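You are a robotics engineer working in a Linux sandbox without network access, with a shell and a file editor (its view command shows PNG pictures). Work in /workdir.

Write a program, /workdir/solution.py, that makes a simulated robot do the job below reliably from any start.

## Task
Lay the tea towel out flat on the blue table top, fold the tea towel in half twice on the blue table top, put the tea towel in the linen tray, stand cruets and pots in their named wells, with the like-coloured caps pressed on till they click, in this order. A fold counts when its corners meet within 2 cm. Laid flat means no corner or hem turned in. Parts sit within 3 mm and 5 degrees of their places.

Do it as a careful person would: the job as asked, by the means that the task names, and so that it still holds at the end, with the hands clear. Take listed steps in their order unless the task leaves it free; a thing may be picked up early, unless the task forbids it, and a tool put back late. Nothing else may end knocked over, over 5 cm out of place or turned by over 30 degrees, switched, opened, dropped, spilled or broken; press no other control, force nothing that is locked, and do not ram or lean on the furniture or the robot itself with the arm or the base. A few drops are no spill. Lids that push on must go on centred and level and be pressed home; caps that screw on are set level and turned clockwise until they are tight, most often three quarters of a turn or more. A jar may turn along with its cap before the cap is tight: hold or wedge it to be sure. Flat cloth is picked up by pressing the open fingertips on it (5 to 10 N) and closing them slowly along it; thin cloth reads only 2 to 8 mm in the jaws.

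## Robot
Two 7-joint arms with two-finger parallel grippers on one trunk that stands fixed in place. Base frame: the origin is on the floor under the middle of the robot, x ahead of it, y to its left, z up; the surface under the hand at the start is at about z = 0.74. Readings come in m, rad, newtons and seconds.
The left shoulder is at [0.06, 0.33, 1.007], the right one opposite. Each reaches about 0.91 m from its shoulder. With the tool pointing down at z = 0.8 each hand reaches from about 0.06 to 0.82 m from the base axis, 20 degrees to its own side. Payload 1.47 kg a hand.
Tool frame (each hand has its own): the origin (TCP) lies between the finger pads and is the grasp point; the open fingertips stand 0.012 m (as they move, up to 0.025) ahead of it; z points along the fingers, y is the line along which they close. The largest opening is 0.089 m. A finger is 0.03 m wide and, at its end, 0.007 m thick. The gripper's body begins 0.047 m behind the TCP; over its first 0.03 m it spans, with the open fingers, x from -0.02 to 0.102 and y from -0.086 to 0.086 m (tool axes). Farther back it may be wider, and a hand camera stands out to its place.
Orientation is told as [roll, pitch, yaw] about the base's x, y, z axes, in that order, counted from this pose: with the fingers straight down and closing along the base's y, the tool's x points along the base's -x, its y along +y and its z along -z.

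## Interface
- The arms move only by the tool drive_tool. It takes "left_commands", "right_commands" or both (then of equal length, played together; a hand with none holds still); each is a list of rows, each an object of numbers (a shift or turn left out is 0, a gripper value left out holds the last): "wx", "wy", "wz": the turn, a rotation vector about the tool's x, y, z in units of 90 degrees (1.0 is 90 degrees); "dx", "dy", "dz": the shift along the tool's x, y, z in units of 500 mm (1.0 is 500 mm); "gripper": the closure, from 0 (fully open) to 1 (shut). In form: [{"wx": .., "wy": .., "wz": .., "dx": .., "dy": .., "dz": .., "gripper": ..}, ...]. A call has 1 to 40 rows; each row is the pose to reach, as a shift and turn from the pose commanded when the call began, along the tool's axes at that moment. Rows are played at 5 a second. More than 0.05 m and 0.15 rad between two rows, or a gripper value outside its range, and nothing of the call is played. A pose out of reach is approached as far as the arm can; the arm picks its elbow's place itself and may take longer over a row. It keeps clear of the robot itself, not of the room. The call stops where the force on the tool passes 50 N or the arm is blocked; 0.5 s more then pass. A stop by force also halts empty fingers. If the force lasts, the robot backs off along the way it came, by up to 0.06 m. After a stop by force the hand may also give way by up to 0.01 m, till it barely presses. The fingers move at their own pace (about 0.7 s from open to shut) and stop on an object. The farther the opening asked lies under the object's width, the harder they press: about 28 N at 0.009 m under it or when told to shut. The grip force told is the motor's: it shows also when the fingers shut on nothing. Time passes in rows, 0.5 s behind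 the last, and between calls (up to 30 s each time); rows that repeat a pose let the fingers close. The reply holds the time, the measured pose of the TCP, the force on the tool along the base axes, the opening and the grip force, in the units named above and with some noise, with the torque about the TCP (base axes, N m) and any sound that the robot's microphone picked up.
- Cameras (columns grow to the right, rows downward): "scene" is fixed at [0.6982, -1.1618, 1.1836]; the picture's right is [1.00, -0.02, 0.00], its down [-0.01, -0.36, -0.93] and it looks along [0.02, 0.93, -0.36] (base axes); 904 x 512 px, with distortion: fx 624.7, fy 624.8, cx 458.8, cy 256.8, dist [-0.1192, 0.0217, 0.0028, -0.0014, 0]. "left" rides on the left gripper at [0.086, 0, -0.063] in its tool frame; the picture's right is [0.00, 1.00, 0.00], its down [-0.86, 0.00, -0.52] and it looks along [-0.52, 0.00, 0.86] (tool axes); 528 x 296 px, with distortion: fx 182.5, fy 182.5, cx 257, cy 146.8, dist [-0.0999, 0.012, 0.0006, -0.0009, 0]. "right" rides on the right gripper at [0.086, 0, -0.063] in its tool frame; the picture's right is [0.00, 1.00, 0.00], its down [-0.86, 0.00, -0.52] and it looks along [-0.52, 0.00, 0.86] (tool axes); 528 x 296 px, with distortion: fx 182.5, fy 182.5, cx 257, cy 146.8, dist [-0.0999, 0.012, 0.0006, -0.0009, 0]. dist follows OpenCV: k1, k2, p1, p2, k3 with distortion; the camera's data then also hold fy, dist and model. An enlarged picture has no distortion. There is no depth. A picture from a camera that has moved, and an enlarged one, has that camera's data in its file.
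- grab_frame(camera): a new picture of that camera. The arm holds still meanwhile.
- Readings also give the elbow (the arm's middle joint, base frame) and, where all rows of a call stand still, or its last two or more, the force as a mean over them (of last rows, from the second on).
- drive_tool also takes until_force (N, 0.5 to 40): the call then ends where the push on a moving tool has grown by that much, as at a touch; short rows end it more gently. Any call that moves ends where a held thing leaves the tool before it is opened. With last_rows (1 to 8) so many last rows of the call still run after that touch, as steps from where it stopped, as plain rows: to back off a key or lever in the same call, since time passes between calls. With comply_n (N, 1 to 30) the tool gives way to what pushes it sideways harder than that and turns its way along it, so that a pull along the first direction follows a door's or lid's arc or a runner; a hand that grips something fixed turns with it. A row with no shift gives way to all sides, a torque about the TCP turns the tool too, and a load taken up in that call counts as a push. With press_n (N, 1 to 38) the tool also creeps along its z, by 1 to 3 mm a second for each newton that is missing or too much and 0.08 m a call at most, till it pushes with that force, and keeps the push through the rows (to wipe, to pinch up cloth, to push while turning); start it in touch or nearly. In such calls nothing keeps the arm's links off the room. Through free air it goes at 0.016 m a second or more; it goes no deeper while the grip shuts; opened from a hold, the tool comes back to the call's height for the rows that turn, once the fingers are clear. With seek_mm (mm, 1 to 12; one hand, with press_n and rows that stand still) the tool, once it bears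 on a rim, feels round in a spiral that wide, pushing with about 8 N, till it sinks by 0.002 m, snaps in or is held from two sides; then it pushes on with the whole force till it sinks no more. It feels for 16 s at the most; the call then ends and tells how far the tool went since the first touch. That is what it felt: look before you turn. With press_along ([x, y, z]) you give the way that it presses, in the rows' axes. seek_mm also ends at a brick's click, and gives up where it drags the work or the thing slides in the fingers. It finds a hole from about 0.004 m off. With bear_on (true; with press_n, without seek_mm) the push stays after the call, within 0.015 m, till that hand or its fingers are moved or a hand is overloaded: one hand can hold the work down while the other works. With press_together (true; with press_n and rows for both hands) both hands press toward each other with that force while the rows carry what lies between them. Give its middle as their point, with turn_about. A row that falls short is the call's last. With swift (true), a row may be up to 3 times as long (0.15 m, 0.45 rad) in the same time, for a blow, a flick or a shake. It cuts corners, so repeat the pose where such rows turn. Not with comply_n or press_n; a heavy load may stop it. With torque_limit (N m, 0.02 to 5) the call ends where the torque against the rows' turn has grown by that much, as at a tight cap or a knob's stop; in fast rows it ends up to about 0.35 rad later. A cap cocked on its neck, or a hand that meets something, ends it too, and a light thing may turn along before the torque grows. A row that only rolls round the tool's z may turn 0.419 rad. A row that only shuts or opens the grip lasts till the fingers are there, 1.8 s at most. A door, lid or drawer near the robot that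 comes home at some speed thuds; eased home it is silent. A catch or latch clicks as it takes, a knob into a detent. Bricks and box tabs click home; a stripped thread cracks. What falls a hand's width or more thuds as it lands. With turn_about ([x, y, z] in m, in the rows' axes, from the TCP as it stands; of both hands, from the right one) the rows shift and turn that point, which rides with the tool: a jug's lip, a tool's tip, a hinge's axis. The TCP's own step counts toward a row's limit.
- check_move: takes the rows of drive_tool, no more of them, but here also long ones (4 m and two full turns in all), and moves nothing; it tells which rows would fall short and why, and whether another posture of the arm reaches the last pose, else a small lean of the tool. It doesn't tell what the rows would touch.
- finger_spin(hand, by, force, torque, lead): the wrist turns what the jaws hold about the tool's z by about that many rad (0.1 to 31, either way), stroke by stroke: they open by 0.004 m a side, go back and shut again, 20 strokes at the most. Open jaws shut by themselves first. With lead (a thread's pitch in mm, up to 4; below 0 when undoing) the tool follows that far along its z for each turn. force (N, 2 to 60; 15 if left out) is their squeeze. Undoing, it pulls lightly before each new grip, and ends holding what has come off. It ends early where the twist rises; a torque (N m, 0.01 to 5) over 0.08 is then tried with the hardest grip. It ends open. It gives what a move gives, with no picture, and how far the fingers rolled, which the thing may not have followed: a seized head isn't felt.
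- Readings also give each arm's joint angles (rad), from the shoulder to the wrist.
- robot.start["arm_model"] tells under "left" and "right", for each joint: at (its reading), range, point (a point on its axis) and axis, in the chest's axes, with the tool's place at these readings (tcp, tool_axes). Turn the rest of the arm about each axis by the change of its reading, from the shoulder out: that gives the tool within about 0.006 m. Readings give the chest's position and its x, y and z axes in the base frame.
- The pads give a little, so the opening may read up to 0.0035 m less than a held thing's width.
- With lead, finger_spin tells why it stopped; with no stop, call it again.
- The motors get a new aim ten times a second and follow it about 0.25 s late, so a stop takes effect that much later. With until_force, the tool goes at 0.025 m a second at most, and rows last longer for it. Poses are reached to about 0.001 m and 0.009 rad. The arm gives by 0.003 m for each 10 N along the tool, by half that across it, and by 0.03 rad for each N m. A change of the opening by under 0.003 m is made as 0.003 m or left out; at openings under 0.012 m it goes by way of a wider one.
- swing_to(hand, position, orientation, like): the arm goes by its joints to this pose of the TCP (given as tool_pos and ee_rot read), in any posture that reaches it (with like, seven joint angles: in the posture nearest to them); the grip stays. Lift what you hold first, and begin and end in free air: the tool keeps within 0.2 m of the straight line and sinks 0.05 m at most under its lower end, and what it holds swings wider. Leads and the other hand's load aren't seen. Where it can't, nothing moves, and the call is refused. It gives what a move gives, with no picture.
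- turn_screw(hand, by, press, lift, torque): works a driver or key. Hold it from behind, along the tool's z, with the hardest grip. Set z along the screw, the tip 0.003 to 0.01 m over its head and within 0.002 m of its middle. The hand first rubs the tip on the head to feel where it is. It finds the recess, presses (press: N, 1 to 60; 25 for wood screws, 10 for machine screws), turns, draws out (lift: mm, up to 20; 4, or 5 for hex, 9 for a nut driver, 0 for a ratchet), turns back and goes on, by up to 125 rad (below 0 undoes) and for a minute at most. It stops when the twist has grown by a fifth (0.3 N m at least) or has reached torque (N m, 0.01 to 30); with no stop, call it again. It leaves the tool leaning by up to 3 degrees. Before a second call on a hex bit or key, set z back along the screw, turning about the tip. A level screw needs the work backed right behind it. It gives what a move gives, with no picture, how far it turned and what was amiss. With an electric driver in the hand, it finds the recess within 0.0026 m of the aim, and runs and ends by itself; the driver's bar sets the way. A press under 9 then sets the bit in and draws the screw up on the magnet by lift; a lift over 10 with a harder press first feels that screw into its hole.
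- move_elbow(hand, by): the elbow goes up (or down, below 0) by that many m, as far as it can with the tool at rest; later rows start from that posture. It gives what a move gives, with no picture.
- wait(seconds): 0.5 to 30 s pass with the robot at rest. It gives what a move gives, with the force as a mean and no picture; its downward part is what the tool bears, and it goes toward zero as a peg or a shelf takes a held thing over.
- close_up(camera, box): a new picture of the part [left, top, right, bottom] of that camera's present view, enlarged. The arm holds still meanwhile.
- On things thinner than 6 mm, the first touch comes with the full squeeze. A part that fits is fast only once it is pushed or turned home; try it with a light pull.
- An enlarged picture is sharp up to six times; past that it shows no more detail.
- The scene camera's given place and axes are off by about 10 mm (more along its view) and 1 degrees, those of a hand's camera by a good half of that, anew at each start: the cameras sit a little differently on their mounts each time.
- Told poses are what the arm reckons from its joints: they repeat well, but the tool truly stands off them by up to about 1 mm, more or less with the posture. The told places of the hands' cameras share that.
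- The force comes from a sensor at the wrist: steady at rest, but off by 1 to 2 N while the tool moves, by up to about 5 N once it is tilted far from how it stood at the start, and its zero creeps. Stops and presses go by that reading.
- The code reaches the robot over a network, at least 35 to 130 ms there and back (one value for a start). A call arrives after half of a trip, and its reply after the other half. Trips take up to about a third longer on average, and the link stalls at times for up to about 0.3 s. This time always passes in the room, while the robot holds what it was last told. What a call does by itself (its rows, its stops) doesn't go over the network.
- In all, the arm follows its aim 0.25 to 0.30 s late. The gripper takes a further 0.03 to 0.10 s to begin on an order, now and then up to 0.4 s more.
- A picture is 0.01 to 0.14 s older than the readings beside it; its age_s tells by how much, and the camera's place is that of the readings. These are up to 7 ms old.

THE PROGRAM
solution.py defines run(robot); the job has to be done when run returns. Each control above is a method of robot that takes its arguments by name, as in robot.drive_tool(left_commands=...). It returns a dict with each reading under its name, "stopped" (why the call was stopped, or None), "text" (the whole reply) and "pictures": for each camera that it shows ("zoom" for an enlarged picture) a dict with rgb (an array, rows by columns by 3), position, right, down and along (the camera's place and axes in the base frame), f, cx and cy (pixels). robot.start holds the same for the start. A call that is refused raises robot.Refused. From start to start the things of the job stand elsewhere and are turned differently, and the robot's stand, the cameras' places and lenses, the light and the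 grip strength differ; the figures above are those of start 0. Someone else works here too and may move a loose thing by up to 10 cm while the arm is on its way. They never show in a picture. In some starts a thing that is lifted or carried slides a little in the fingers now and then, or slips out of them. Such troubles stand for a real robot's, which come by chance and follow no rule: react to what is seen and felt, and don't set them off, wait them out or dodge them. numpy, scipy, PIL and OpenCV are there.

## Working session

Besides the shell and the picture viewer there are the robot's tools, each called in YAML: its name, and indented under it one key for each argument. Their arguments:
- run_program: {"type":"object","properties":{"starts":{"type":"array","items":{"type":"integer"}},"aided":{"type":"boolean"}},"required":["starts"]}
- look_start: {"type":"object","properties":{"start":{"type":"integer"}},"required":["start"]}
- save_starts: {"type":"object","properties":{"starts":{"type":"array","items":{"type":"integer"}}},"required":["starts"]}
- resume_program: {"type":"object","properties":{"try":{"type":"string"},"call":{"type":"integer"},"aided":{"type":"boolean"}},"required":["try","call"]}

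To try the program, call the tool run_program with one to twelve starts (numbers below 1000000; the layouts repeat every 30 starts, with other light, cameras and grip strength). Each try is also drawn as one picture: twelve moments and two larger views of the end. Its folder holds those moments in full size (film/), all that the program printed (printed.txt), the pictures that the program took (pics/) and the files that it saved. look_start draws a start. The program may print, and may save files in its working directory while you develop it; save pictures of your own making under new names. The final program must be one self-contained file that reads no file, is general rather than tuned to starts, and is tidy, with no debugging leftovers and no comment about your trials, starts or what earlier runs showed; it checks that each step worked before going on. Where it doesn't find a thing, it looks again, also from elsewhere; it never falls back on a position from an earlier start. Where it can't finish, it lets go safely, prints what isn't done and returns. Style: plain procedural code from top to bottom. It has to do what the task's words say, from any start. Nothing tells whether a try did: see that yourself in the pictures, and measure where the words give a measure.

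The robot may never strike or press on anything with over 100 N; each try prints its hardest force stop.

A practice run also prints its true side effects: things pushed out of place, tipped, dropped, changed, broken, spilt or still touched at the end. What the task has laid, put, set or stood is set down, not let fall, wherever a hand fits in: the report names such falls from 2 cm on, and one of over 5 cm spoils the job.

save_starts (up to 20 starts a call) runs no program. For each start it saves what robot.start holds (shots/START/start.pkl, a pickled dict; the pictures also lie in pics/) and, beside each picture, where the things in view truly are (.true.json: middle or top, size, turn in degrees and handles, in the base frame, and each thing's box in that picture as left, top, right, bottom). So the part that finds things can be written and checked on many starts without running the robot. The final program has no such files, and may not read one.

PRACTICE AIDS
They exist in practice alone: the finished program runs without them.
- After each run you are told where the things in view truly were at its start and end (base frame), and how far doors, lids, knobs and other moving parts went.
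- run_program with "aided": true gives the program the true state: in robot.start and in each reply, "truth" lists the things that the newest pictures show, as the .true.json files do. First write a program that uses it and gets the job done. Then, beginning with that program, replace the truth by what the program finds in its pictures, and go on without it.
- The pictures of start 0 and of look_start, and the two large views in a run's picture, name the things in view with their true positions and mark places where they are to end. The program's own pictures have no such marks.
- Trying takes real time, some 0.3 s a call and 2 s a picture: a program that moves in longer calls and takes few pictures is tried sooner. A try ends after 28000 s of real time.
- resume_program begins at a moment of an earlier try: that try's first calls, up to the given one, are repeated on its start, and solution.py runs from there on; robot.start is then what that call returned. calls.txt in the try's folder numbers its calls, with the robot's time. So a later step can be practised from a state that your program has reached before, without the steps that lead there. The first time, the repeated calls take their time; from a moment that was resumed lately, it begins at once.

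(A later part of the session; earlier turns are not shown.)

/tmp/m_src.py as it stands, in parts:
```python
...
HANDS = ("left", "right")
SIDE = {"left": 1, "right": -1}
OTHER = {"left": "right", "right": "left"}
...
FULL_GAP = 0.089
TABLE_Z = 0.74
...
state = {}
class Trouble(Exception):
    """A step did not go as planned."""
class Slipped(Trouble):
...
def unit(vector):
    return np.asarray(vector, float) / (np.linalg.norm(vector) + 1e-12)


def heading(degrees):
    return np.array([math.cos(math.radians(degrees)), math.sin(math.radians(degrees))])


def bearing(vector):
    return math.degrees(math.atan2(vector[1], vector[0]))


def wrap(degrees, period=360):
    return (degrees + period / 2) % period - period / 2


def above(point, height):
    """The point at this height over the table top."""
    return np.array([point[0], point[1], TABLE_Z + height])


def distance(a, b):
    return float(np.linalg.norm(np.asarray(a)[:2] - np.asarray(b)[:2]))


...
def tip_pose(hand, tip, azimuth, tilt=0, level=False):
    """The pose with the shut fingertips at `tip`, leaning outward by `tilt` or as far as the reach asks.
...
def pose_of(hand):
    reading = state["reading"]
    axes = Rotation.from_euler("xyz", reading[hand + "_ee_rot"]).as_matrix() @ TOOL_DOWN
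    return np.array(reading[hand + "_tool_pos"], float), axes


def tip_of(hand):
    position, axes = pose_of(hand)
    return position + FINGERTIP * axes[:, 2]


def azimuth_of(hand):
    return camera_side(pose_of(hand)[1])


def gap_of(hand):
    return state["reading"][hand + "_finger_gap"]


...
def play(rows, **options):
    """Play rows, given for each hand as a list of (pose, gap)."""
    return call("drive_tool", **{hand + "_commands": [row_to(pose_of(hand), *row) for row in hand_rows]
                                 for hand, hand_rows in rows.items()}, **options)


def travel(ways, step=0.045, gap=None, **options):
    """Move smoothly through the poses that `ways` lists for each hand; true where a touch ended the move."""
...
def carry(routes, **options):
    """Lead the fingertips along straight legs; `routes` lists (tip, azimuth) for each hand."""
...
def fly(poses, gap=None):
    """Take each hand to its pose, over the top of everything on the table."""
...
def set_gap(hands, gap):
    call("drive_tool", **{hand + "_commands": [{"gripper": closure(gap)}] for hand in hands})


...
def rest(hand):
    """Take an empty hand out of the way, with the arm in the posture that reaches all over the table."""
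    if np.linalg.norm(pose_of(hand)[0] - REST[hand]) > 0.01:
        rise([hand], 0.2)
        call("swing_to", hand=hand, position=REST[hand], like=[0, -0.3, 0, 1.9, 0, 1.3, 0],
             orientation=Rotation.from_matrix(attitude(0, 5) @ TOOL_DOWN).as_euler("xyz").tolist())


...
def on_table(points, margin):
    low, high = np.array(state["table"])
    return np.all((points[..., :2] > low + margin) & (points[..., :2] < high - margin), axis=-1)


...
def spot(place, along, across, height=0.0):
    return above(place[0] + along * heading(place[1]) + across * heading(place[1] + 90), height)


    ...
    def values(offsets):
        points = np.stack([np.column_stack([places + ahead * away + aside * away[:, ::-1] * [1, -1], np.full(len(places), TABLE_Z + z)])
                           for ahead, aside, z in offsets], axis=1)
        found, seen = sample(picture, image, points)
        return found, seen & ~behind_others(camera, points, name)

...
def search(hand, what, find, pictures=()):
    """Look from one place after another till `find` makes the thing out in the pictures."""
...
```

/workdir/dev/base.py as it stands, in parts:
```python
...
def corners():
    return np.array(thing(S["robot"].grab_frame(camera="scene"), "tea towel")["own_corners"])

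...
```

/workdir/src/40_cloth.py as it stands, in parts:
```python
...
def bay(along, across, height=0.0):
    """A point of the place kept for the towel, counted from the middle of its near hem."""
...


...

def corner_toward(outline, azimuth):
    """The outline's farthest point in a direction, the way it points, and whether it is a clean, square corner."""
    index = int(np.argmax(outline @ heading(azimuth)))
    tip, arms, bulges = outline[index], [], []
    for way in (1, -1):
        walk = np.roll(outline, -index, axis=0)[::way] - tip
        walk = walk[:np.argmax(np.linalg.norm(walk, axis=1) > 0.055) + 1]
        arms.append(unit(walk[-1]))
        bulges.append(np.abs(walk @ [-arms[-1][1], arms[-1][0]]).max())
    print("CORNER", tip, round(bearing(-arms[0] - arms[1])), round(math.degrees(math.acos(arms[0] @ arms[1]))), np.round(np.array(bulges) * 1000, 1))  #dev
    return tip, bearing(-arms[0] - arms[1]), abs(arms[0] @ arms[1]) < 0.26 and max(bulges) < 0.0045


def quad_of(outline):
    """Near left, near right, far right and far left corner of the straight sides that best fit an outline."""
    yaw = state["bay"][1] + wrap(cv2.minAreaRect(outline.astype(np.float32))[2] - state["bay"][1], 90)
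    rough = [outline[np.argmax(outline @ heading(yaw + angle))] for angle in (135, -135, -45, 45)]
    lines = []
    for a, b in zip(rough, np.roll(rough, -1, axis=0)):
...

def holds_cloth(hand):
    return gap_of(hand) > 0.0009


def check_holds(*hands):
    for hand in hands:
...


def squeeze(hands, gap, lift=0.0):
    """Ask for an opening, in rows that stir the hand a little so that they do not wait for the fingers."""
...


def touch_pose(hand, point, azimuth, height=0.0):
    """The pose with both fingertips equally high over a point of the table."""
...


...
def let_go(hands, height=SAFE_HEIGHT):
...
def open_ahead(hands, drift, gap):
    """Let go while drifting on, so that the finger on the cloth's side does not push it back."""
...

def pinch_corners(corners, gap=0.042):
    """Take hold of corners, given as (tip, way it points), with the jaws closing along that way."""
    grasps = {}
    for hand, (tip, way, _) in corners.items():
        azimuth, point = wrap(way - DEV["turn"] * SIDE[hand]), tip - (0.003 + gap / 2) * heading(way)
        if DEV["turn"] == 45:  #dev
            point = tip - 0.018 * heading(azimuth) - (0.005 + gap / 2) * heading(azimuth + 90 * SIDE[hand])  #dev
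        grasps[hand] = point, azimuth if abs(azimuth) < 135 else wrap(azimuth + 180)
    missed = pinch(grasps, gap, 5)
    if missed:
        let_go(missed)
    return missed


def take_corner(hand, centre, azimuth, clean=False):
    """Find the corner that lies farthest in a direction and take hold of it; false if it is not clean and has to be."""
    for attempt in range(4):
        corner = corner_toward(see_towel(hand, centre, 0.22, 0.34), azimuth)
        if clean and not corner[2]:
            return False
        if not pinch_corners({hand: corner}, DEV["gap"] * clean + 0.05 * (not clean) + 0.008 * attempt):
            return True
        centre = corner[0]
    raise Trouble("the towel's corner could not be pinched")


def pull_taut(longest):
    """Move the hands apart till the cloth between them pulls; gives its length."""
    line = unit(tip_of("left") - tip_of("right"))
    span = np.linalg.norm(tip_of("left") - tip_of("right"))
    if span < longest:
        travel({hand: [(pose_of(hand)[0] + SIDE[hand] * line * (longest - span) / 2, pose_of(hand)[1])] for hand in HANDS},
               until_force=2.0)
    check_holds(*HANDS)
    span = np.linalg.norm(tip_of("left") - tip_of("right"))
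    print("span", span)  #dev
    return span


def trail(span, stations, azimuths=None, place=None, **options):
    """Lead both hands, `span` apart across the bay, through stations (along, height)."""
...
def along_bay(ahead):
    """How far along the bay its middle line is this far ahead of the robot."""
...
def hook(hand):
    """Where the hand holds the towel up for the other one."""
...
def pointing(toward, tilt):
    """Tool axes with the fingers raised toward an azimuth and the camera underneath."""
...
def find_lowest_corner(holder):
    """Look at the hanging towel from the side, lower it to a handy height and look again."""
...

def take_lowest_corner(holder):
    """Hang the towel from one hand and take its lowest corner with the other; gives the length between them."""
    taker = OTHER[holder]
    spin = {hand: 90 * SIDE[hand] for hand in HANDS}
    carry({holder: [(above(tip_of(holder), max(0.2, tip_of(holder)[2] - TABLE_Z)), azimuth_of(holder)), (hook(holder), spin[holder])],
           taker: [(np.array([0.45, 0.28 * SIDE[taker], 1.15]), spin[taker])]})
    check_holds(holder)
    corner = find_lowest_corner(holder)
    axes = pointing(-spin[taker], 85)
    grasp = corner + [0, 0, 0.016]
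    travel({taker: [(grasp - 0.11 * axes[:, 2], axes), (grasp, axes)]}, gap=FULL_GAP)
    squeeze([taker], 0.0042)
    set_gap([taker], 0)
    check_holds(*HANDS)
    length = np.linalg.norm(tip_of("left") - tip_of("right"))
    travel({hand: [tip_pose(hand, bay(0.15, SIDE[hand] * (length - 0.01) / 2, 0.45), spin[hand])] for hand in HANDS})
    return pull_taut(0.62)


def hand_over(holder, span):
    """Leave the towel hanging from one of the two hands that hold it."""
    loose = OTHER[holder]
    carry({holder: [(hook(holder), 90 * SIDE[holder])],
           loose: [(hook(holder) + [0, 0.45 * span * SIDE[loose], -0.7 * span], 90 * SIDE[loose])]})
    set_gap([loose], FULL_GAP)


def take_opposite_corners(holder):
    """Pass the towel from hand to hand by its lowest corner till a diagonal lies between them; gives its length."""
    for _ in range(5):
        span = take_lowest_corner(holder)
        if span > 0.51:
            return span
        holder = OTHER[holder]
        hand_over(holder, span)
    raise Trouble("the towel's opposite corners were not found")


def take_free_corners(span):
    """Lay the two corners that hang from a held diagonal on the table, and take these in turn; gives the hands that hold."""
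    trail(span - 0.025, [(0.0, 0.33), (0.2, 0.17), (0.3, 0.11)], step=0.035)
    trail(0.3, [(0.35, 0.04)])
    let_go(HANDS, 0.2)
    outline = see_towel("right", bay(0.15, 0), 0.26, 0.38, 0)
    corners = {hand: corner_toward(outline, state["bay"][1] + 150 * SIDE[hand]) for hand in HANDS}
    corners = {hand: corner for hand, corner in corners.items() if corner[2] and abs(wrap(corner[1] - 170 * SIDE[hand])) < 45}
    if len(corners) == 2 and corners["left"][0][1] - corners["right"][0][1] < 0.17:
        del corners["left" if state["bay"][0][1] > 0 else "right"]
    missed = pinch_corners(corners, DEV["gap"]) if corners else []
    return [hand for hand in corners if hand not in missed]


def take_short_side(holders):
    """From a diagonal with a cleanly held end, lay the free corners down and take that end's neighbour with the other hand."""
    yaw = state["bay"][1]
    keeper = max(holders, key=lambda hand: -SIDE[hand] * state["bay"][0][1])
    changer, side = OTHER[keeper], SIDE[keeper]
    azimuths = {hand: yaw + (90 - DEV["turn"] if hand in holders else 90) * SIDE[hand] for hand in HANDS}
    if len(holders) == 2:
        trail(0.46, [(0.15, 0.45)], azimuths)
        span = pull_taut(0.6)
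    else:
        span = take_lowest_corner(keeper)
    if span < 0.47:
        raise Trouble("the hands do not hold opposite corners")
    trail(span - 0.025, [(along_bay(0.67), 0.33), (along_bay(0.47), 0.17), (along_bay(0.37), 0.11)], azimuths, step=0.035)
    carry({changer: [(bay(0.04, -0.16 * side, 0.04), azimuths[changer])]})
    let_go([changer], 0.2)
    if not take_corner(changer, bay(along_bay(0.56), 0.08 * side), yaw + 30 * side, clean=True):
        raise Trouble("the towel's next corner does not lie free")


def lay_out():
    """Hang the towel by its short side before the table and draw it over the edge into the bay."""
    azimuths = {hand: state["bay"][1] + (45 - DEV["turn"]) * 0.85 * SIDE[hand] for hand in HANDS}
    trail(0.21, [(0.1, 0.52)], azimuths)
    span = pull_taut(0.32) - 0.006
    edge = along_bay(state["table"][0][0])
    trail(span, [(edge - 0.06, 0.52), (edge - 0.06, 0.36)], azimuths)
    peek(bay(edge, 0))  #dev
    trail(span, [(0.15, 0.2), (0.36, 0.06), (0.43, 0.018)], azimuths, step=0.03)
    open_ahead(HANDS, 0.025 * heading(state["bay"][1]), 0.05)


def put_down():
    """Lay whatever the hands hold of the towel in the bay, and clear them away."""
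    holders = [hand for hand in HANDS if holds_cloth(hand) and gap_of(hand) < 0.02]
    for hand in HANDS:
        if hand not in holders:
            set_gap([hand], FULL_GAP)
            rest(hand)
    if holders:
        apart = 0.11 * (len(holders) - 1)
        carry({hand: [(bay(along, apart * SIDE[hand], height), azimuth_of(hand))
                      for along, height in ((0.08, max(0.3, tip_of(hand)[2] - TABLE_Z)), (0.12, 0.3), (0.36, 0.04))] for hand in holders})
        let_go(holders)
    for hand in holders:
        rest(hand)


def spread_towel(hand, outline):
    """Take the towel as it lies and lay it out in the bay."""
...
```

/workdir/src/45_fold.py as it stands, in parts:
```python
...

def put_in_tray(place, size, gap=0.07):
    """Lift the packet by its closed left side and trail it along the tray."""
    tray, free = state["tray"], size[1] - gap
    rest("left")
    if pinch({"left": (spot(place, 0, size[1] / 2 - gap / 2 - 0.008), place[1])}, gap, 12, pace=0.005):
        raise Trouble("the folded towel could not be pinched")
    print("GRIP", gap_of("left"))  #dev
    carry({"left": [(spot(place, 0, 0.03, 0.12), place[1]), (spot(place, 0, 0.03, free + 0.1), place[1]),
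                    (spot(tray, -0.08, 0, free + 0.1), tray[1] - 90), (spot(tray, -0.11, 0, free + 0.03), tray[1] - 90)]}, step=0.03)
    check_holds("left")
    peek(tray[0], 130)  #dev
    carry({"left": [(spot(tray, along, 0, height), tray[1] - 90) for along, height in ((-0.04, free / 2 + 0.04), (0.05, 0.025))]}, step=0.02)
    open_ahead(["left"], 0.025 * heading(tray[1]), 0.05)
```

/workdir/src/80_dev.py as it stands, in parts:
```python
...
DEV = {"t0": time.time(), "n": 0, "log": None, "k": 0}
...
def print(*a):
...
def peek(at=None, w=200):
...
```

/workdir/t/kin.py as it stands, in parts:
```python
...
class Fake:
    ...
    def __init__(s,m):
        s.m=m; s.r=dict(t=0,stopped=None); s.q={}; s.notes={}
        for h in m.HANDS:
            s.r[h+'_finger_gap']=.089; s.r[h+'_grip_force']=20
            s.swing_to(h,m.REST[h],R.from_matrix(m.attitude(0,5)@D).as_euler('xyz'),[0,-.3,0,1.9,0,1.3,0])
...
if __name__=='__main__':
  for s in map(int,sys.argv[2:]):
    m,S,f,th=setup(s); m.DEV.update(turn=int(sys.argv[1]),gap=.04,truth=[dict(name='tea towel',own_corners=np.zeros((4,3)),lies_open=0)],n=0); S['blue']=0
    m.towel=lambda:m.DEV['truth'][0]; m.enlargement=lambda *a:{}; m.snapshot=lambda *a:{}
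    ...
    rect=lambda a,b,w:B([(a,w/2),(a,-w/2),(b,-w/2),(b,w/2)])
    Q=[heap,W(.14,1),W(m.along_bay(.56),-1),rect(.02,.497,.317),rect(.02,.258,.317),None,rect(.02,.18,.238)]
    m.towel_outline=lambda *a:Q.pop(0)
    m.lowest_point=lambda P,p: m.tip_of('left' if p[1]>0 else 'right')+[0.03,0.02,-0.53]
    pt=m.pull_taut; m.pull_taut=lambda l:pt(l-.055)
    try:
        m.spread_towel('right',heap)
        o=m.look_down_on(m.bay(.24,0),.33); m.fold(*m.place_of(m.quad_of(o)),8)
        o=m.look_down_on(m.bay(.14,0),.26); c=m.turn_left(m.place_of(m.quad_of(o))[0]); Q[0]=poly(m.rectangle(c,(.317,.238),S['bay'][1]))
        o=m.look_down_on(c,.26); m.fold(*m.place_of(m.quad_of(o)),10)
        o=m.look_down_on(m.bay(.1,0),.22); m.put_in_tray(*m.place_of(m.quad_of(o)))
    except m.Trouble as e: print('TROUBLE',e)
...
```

```bash
cd /workdir && mkdir -p dev/r036 && cp src/* dev/r036/ && python3 - <<'E'
import re
p='src/40_cloth.py'; s=open(p).read()
def sub(name,new,s):
    m=re.search(r'^def %s\(.*?(?=^def |^# -----|\Z)'%name,s,re.S|re.M); assert m,name
    return s[:m.start()]+new.strip('\n')+'\n\n\n'+s[m.end():] if new else s[:m.start()]+s[m.end():]
s=sub('corner_toward','''
def corner_toward(outline, azimuth):
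    """The outline's farthest point in a direction, the way it points, and whether it is a clean, square corner."""
    index = int(np.argmax(outline @ heading(azimuth)))
    tip, sides = outline[index], []
    for way in (1, -1):
        walk = np.roll(outline, -index, axis=0)[::way]
        reach = np.linalg.norm(walk - tip, axis=1)
        sides.append(walk[np.argmax(reach > min(0.012, reach.max() / 4)):np.argmax(reach >= min(0.06, reach.max())) + 1])
    ways = np.array([unit(side[-1] - side[0]) for side in sides])
    normals = ways[:, ::-1] * [-1, 1]
    offsets = [side @ normal for side, normal in zip(sides, normals)]
    apex = np.linalg.lstsq(normals, [offset.mean() for offset in offsets], rcond=None)[0]
    clean = (abs(ways[0] @ ways[1] + 0.02) < 0.13 and max(map(np.ptp, offsets)) < 0.0045
             and np.linalg.norm(outline - apex, axis=1).min() < 0.0065)
    print("CORNER", tip, round(bearing(-ways.sum(axis=0))), round(math.degrees(math.acos(np.clip(ways[0] @ ways[1], -1, 1)))), round(1000 * max(map(np.ptp, offsets)), 1), round(1000 * np.linalg.norm(outline - apex, axis=1).min(), 1), clean)  #dev
    return tip, bearing(-ways.sum(axis=0)), clean
''',s)
s=sub('holds_cloth','''
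def holds_cloth(hand):
    return 0.0009 < gap_of(hand) < 0.02
''',s)
s=sub('pinch','''
def pinch(grasps, gap, force, drift=(0.0, 0.0)):
    """Gather the cloth between the fingertips, each hand at its (point, azimuth); gives the hands that missed."""
    if not all(on_table(point, 0.01) for point, _ in grasps.values()):
        raise Trouble("the towel is not on the table")
    fly({hand: touch_pose(hand, *grasp, 0.05) for hand, grasp in grasps.items()}, gap=gap)
    poses = {hand: touch_pose(hand, *grasp, 0.003) for hand, grasp in grasps.items()}
    travel({hand: [pose] for hand, pose in poses.items()}, step=0.025)
    shares = [0] * 3 + list(np.linspace(0, 1, round(gap / 0.005) + 1)[1:]) + [1] * 2
    play({hand: [((position + share * np.append(drift, 0) + 0.0001 * (1 + i % 2) * axes[:, 0], axes), gap + share * (0.002 - gap))
                 for i, share in enumerate(shares)] for hand, (position, axes) in poses.items()},
         press_n=force, press_along=unit(-sum(axes[2] * [1, 0, 1] for _, axes in poses.values())).tolist())
    print("TORQUE", [(state["reading"][hand + "_ft_torque"], np.round((pose_of(hand)[0] - poses[hand][0]) * 1000, 1)) for hand in grasps])  #dev
    squeeze(list(grasps), 0.0, 0.003)
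    set_gap(list(grasps), 0.0)
    return [hand for hand in grasps if not holds_cloth(hand)]
''',s)
s=sub('pinch_corners','''
def pinch_corners(corners, gap=0.04):
    """Take hold of corners, with the jaws closing along one of their hems; gives the hands that missed."""
    grasps = {}
    for hand, (tip, way, _) in corners.items():
        azimuth = wrap(way - 45 * SIDE[hand])
        point = tip - 0.018 * heading(azimuth) - (0.005 + gap / 2) * heading(azimuth + 90 * SIDE[hand])
        grasps[hand] = point, azimuth if abs(azimuth) < 140 else wrap(azimuth + 180)
    missed = pinch(grasps, gap, 5)
    if missed:
        let_go(missed)
    return missed
''',s)
s=s.replace('DEV["gap"] * clean + 0.05 * (not clean) + 0.008 * attempt','(0.04 if clean else 0.05) + 0.006 * attempt')
s=sub('pull_taut','''
def pull_taut(longest):
    """Move the hands apart till the cloth between them pulls; gives its length, or 0 where a hand has lost it."""
    line = tip_of("left") - tip_of("right")
    slack = longest - np.linalg.norm(line)
    if slack > 0:
        travel({hand: [(pose_of(hand)[0] + SIDE[hand] * unit(line) * slack / 2, pose_of(hand)[1])] for hand in HANDS}, until_force=2.0)
    print("span", np.linalg.norm(tip_of("left") - tip_of("right")), [gap_of(hand) for hand in HANDS])  #dev
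    return np.linalg.norm(tip_of("left") - tip_of("right")) * all(map(holds_cloth, HANDS))
''',s)
s=sub('take_lowest_corner','''
def take_lowest_corner(holder):
    """Hang the towel from one hand and take its lowest corner with the other; gives the length between them, or 0."""
    taker = OTHER[holder]
    spin = {hand: 90 * SIDE[hand] for hand in HANDS}
    carry({holder: [(above(tip_of(holder), max(0.2, tip_of(holder)[2] - TABLE_Z)), azimuth_of(holder)), (hook(holder), spin[holder])],
           taker: [(np.array([0.45, 0.28 * SIDE[taker], 1.15]), spin[taker])]})
    check_holds(holder)
    corner = find_lowest_corner(holder)
    axes = pointing(-spin[taker], 85)
    grasp = corner + [0, 0, 0.016]
    travel({taker: [(grasp - 0.11 * axes[:, 2], axes), (grasp, axes)]}, gap=FULL_GAP)
    squeeze([taker], 0.0042)
    set_gap([taker], 0)
    if not holds_cloth(taker):
        set_gap([taker], FULL_GAP)
        travel({taker: [(grasp - 0.11 * axes[:, 2], axes)]})
        return 0.0
    length = np.linalg.norm(tip_of("left") - tip_of("right"))
    travel({hand: [tip_pose(hand, bay(0.15, SIDE[hand] * (length - 0.01) / 2, 0.45), spin[hand])] for hand in HANDS})
    return pull_taut(0.62)
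''',s)
s=sub('hand_over','''
def hang_from(holder, span):
    """Leave the towel hanging from just one of the hands."""
    loose = OTHER[holder]
    if span:
        carry({holder: [(hook(holder), 90 * SIDE[holder])],
               loose: [(hook(holder) + [0, 0.45 * span * SIDE[loose], -0.7 * span], 90 * SIDE[loose])]})
    set_gap([loose], FULL_GAP)
''',s)
s=sub('take_opposite_corners','''
def take_opposite_corners(holder, keep=False):
    """Take the lowest corner, and pass the towel on by it unless the holder is to keep it, till a diagonal is held."""
    for _ in range(4):
        span = take_lowest_corner(holder)
        if span > (0.48 if keep else 0.51):
            return span
        if holds_cloth(OTHER[holder]) and not keep:
            holder = OTHER[holder]
        check_holds(holder)
        hang_from(holder, span)
    raise Trouble("the towel's opposite corners were not found")
''',s)
s=s.replace('pinch_corners(corners, DEV["gap"])','pinch_corners(corners)')
s=sub('take_short_side','''
def take_short_side(holders):
    """From a diagonal with a cleanly held end, lay the free corners down and take that end's neighbour with the other hand."""
    yaw = state["bay"][1]
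    keeper = max(holders, key=lambda hand: -SIDE[hand] * state["bay"][0][1])
    changer, side = OTHER[keeper], SIDE[keeper]
    for _ in range(3):
        azimuths = {hand: yaw + (45 if hand in holders else 90) * SIDE[hand] for hand in HANDS}
        span = 0.0
        if len(holders) == 2:
            trail(0.44, [(0.15, 0.45)], azimuths)
            span = pull_taut(0.6)
            if span < 0.48:
                hang_from(keeper, span)
        if span < 0.48:
            span = take_opposite_corners(keeper, keep=True)
        trail(span - 0.025, [(0.38, 0.33), (0.18, 0.17), (0.08, 0.11)], azimuths, step=0.035)
        carry({changer: [(bay(0.12, -0.16 * side, 0.04), azimuths[changer])]})
        let_go([changer], 0.2)
        if take_corner(changer, bay(0.24, 0.08 * side), yaw + 30 * side, clean=True):
            return
        holders = [keeper]
    raise Trouble("the towel's next corner does not lie free")
''',s)
s=sub('lay_out','''
def lay_out():
    """Hang the towel by its short side before the table and draw it over the edge into the bay."""
    azimuths = {hand: state["bay"][1] for hand in HANDS}
    trail(0.21, [(0.1, 0.52)], azimuths)
    span = pull_taut(0.32) - 0.006
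    if not 0.19 < span < 0.29:
        raise Trouble("the hands do not hold a short side of the towel")
    edge = along_bay(state["table"][0][0])
    trail(span, [(edge - 0.06, 0.52), (edge - 0.06, 0.36)], azimuths)
    trail(span, [(0.15, 0.2), (0.37, 0.06), (0.44, 0.018)], azimuths, step=0.03)
    open_ahead(HANDS, 0.025 * heading(state["bay"][1]), 0.05)
''',s)
s=sub('put_down','''
def put_down():
    """Lay whatever the hands hold of the towel in the bay, and clear them away."""
    holders = [hand for hand in HANDS if holds_cloth(hand)]
    for hand in HANDS:
        if hand not in holders:
            set_gap([hand], FULL_GAP)
            rest(hand)
    if holders:
        apart = 0.11 * (len(holders) - 1)
        carry({hand: [(above(tip_of(hand), max(0.3, tip_of(hand)[2] - TABLE_Z)), azimuth_of(hand))]
               + [(bay(along, apart * SIDE[hand], height), azimuth_of(hand)) for along, height in ((0.12, 0.56), (0.4, 0.04))]
               for hand in holders})
        let_go(holders)
    for hand in holders:
        rest(hand)
''',s)
open(p,'w').write(s.rstrip('\n')+'\n\n\n')

p='src/45_fold.py'; s=open(p).read()
s=sub('fold','''
def fold(place, size, gap, force):
    """Pinch the towel on the line across this place, lift it so that its halves hang together, and lay it down again."""
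    half, span, yaw = size[0] / 2, size[1] - 0.07, state["bay"][1]
    grasps = {hand: (spot(place, 0, SIDE[hand] * span / 2), place[1] + 90 * SIDE[hand]) for hand in HANDS}
    if pinch(grasps, gap, force):
        raise Trouble("the towel's middle could not be pinched")
    print("GRIP", gap, force, [gap_of(hand) for hand in HANDS])  #dev
    peek(place[0], 90)  #dev
    span = distance(tip_of("left"), tip_of("right")) - 0.003
    trail(span, [(-half / 4, half + 0.015)], place=place, step=0.03)
    edge, azimuths = along_bay(state["table"][0][0]), {hand: yaw + 90 * SIDE[hand] for hand in HANDS}
    trail(span, [(edge - 0.05, half + 0.015), (edge - 0.05, half - 0.06)], azimuths, step=0.04)
    trail(span, [(half - 0.08, 0.05), (half - 0.01, 0.012)], azimuths, step=0.025)
    open_ahead(HANDS, 0.05 * heading(yaw), 0.06)
''',s)
s=sub('put_in_tray','''
def put_in_tray(place, size, gap=0.07):
    """Lift the packet by its closed left side and trail it along the tray."""
    tray = state["tray"]
    rest("left")
    if pinch({"left": (spot(place, 0, size[1] / 2 - gap / 2 - 0.008), place[1])}, gap, 14, -gap / 2 * heading(place[1] + 90)):
        raise Trouble("the folded towel could not be pinched")
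    print("GRIP", gap_of("left"))  #dev
    carry({"left": [(spot(place, 0, -0.02, 0.13), place[1]), (spot(place, 0, -0.02, 0.275), place[1])]}, step=0.03)
    carry({"left": [(spot(tray, -0.11, 0, 0.275), tray[1] - 90)]}, step=0.03)
    check_holds("left")
    peek(tray[0], 130)  #dev
    carry({"left": [(spot(tray, along, 0, height), tray[1] - 90) for along, height in ((-0.125, 0.215), (-0.09, 0.18), (-0.01, 0.11), (0.075, 0.025))]},
          step=0.02)
    open_ahead(["left"], 0.025 * heading(tray[1]), 0.05)
''',s)
open(p,'w').write(s.rstrip('\n')+'\n\n\n')
E
grep -n "DEV\[" src/40_cloth.py src/45_fold.py | grep -v "#dev"; sed -i 's/m.DEV.update(turn=int(sys.argv\[1\]),gap=.04,/m.DEV.update(/; s/map(int,sys.argv\[2:\])/map(int,sys.argv[1:])/; s/W(m.along_bay(.56),-1)/W(.24,-1)/; s/m.fold(\*m.place_of(m.quad_of(o)),8)/m.fold(*m.place_of(m.quad_of(o)),.045,8)/; s/m.fold(\*m.place_of(m.quad_of(o)),10)/m.fold(*m.place_of(m.quad_of(o)),.07,10)/' t/kin.py; sed -i "s/s.r\[h+'_grip_force'\]=20/s.r[h+'_grip_force']=20; s.r[h+'_ft_torque']=0/" t/kin.py
(python3 t/kin.py $(seq 0 14) > /tmp/k1.txt 2>&1 & python3 t/kin.py $(seq 15 29) > /tmp/k2.txt 2>&1; wait); cat /tmp/k1.txt /tmp/k2.txt | cut -c1-260
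```

```text
0 [42. -4.] 4 front 0.39 t218 {}
1 [41.  9.] 0 front 0.39 t220 {}
2 [36.  0.] 0 front 0.34 t219 {}
3 [41. -2.] 0 front 0.39 t219 {}
4 [36.  0.] 0 front 0.34 t218 {}
5 [31. -5.] 0 front 0.23 t221 {}
6 [31.  6.] 0 front 0.29 t220 {}
7 [46.  0.] 0 front 0.44 t220 {'r J6neg lay_out<spread_towel': 9, 'l J6neg lay_out<spread_towel': 6, 'l J6neg open_ahead<lay_out': 6, 'r J6neg open_ahead<lay_out': 9, 'r J6neg rise<open_ahead': 2}
8 [31. 10.] 0 front 0.29 t220 {}
9 [ 41. -10.] 0 front 0.39 t219 {'l tray lay_out<spread_towel': 5}
10 [41. -6.] 0 front 0.39 t219 {}
11 [41. -1.] 0 front 0.39 t219 {}
12 [ 36. -17.] 0 front 0.34 t220 {}
13 [41.  1.] 0 front 0.39 t219 {}
14 [36.  3.] 0 front 0.34 t221 {}
15 [ 36. -14.] 0 front 0.34 t220 {}
16 [36. -6.] 0 front 0.34 t220 {}
17 [41. -8.] 0 front 0.39 t219 {}
18 [ 31. -13.] 0 front 0.29 t220 {}
19 [ 31. -12.] 0 front 0.29 t219 {}
20 [31. -3.] 0 front 0.23 t222 {}
21 [31.  8.] 0 front 0.29 t221 {}
22 [36.  4.] 0 front 0.34 t220 {}
23 [36. -4.] 0 front 0.34 t220 {}
24 [36. -6.] 0 front 0.34 t219 {}
25 [33.  0.] 8 front 0.29 t220 {}
26 [31. -6.] 0 front 0.29 t219 {}
27 [ 41. -10.] 0 front 0.39 t220 {'l tray lay_out<spread_towel': 3, 'l tray open_ahead<lay_out': 3}
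28 [31. -2.] 0 front 0.29 t220 {}
29 [ 40. -15.] 16 front 0.34 t219 {'l short[7] fly<pinch': 7, 'r stand pinch<fold': 0, 'l tray turn_left': 7, 'l short[7] fold': 7}
```

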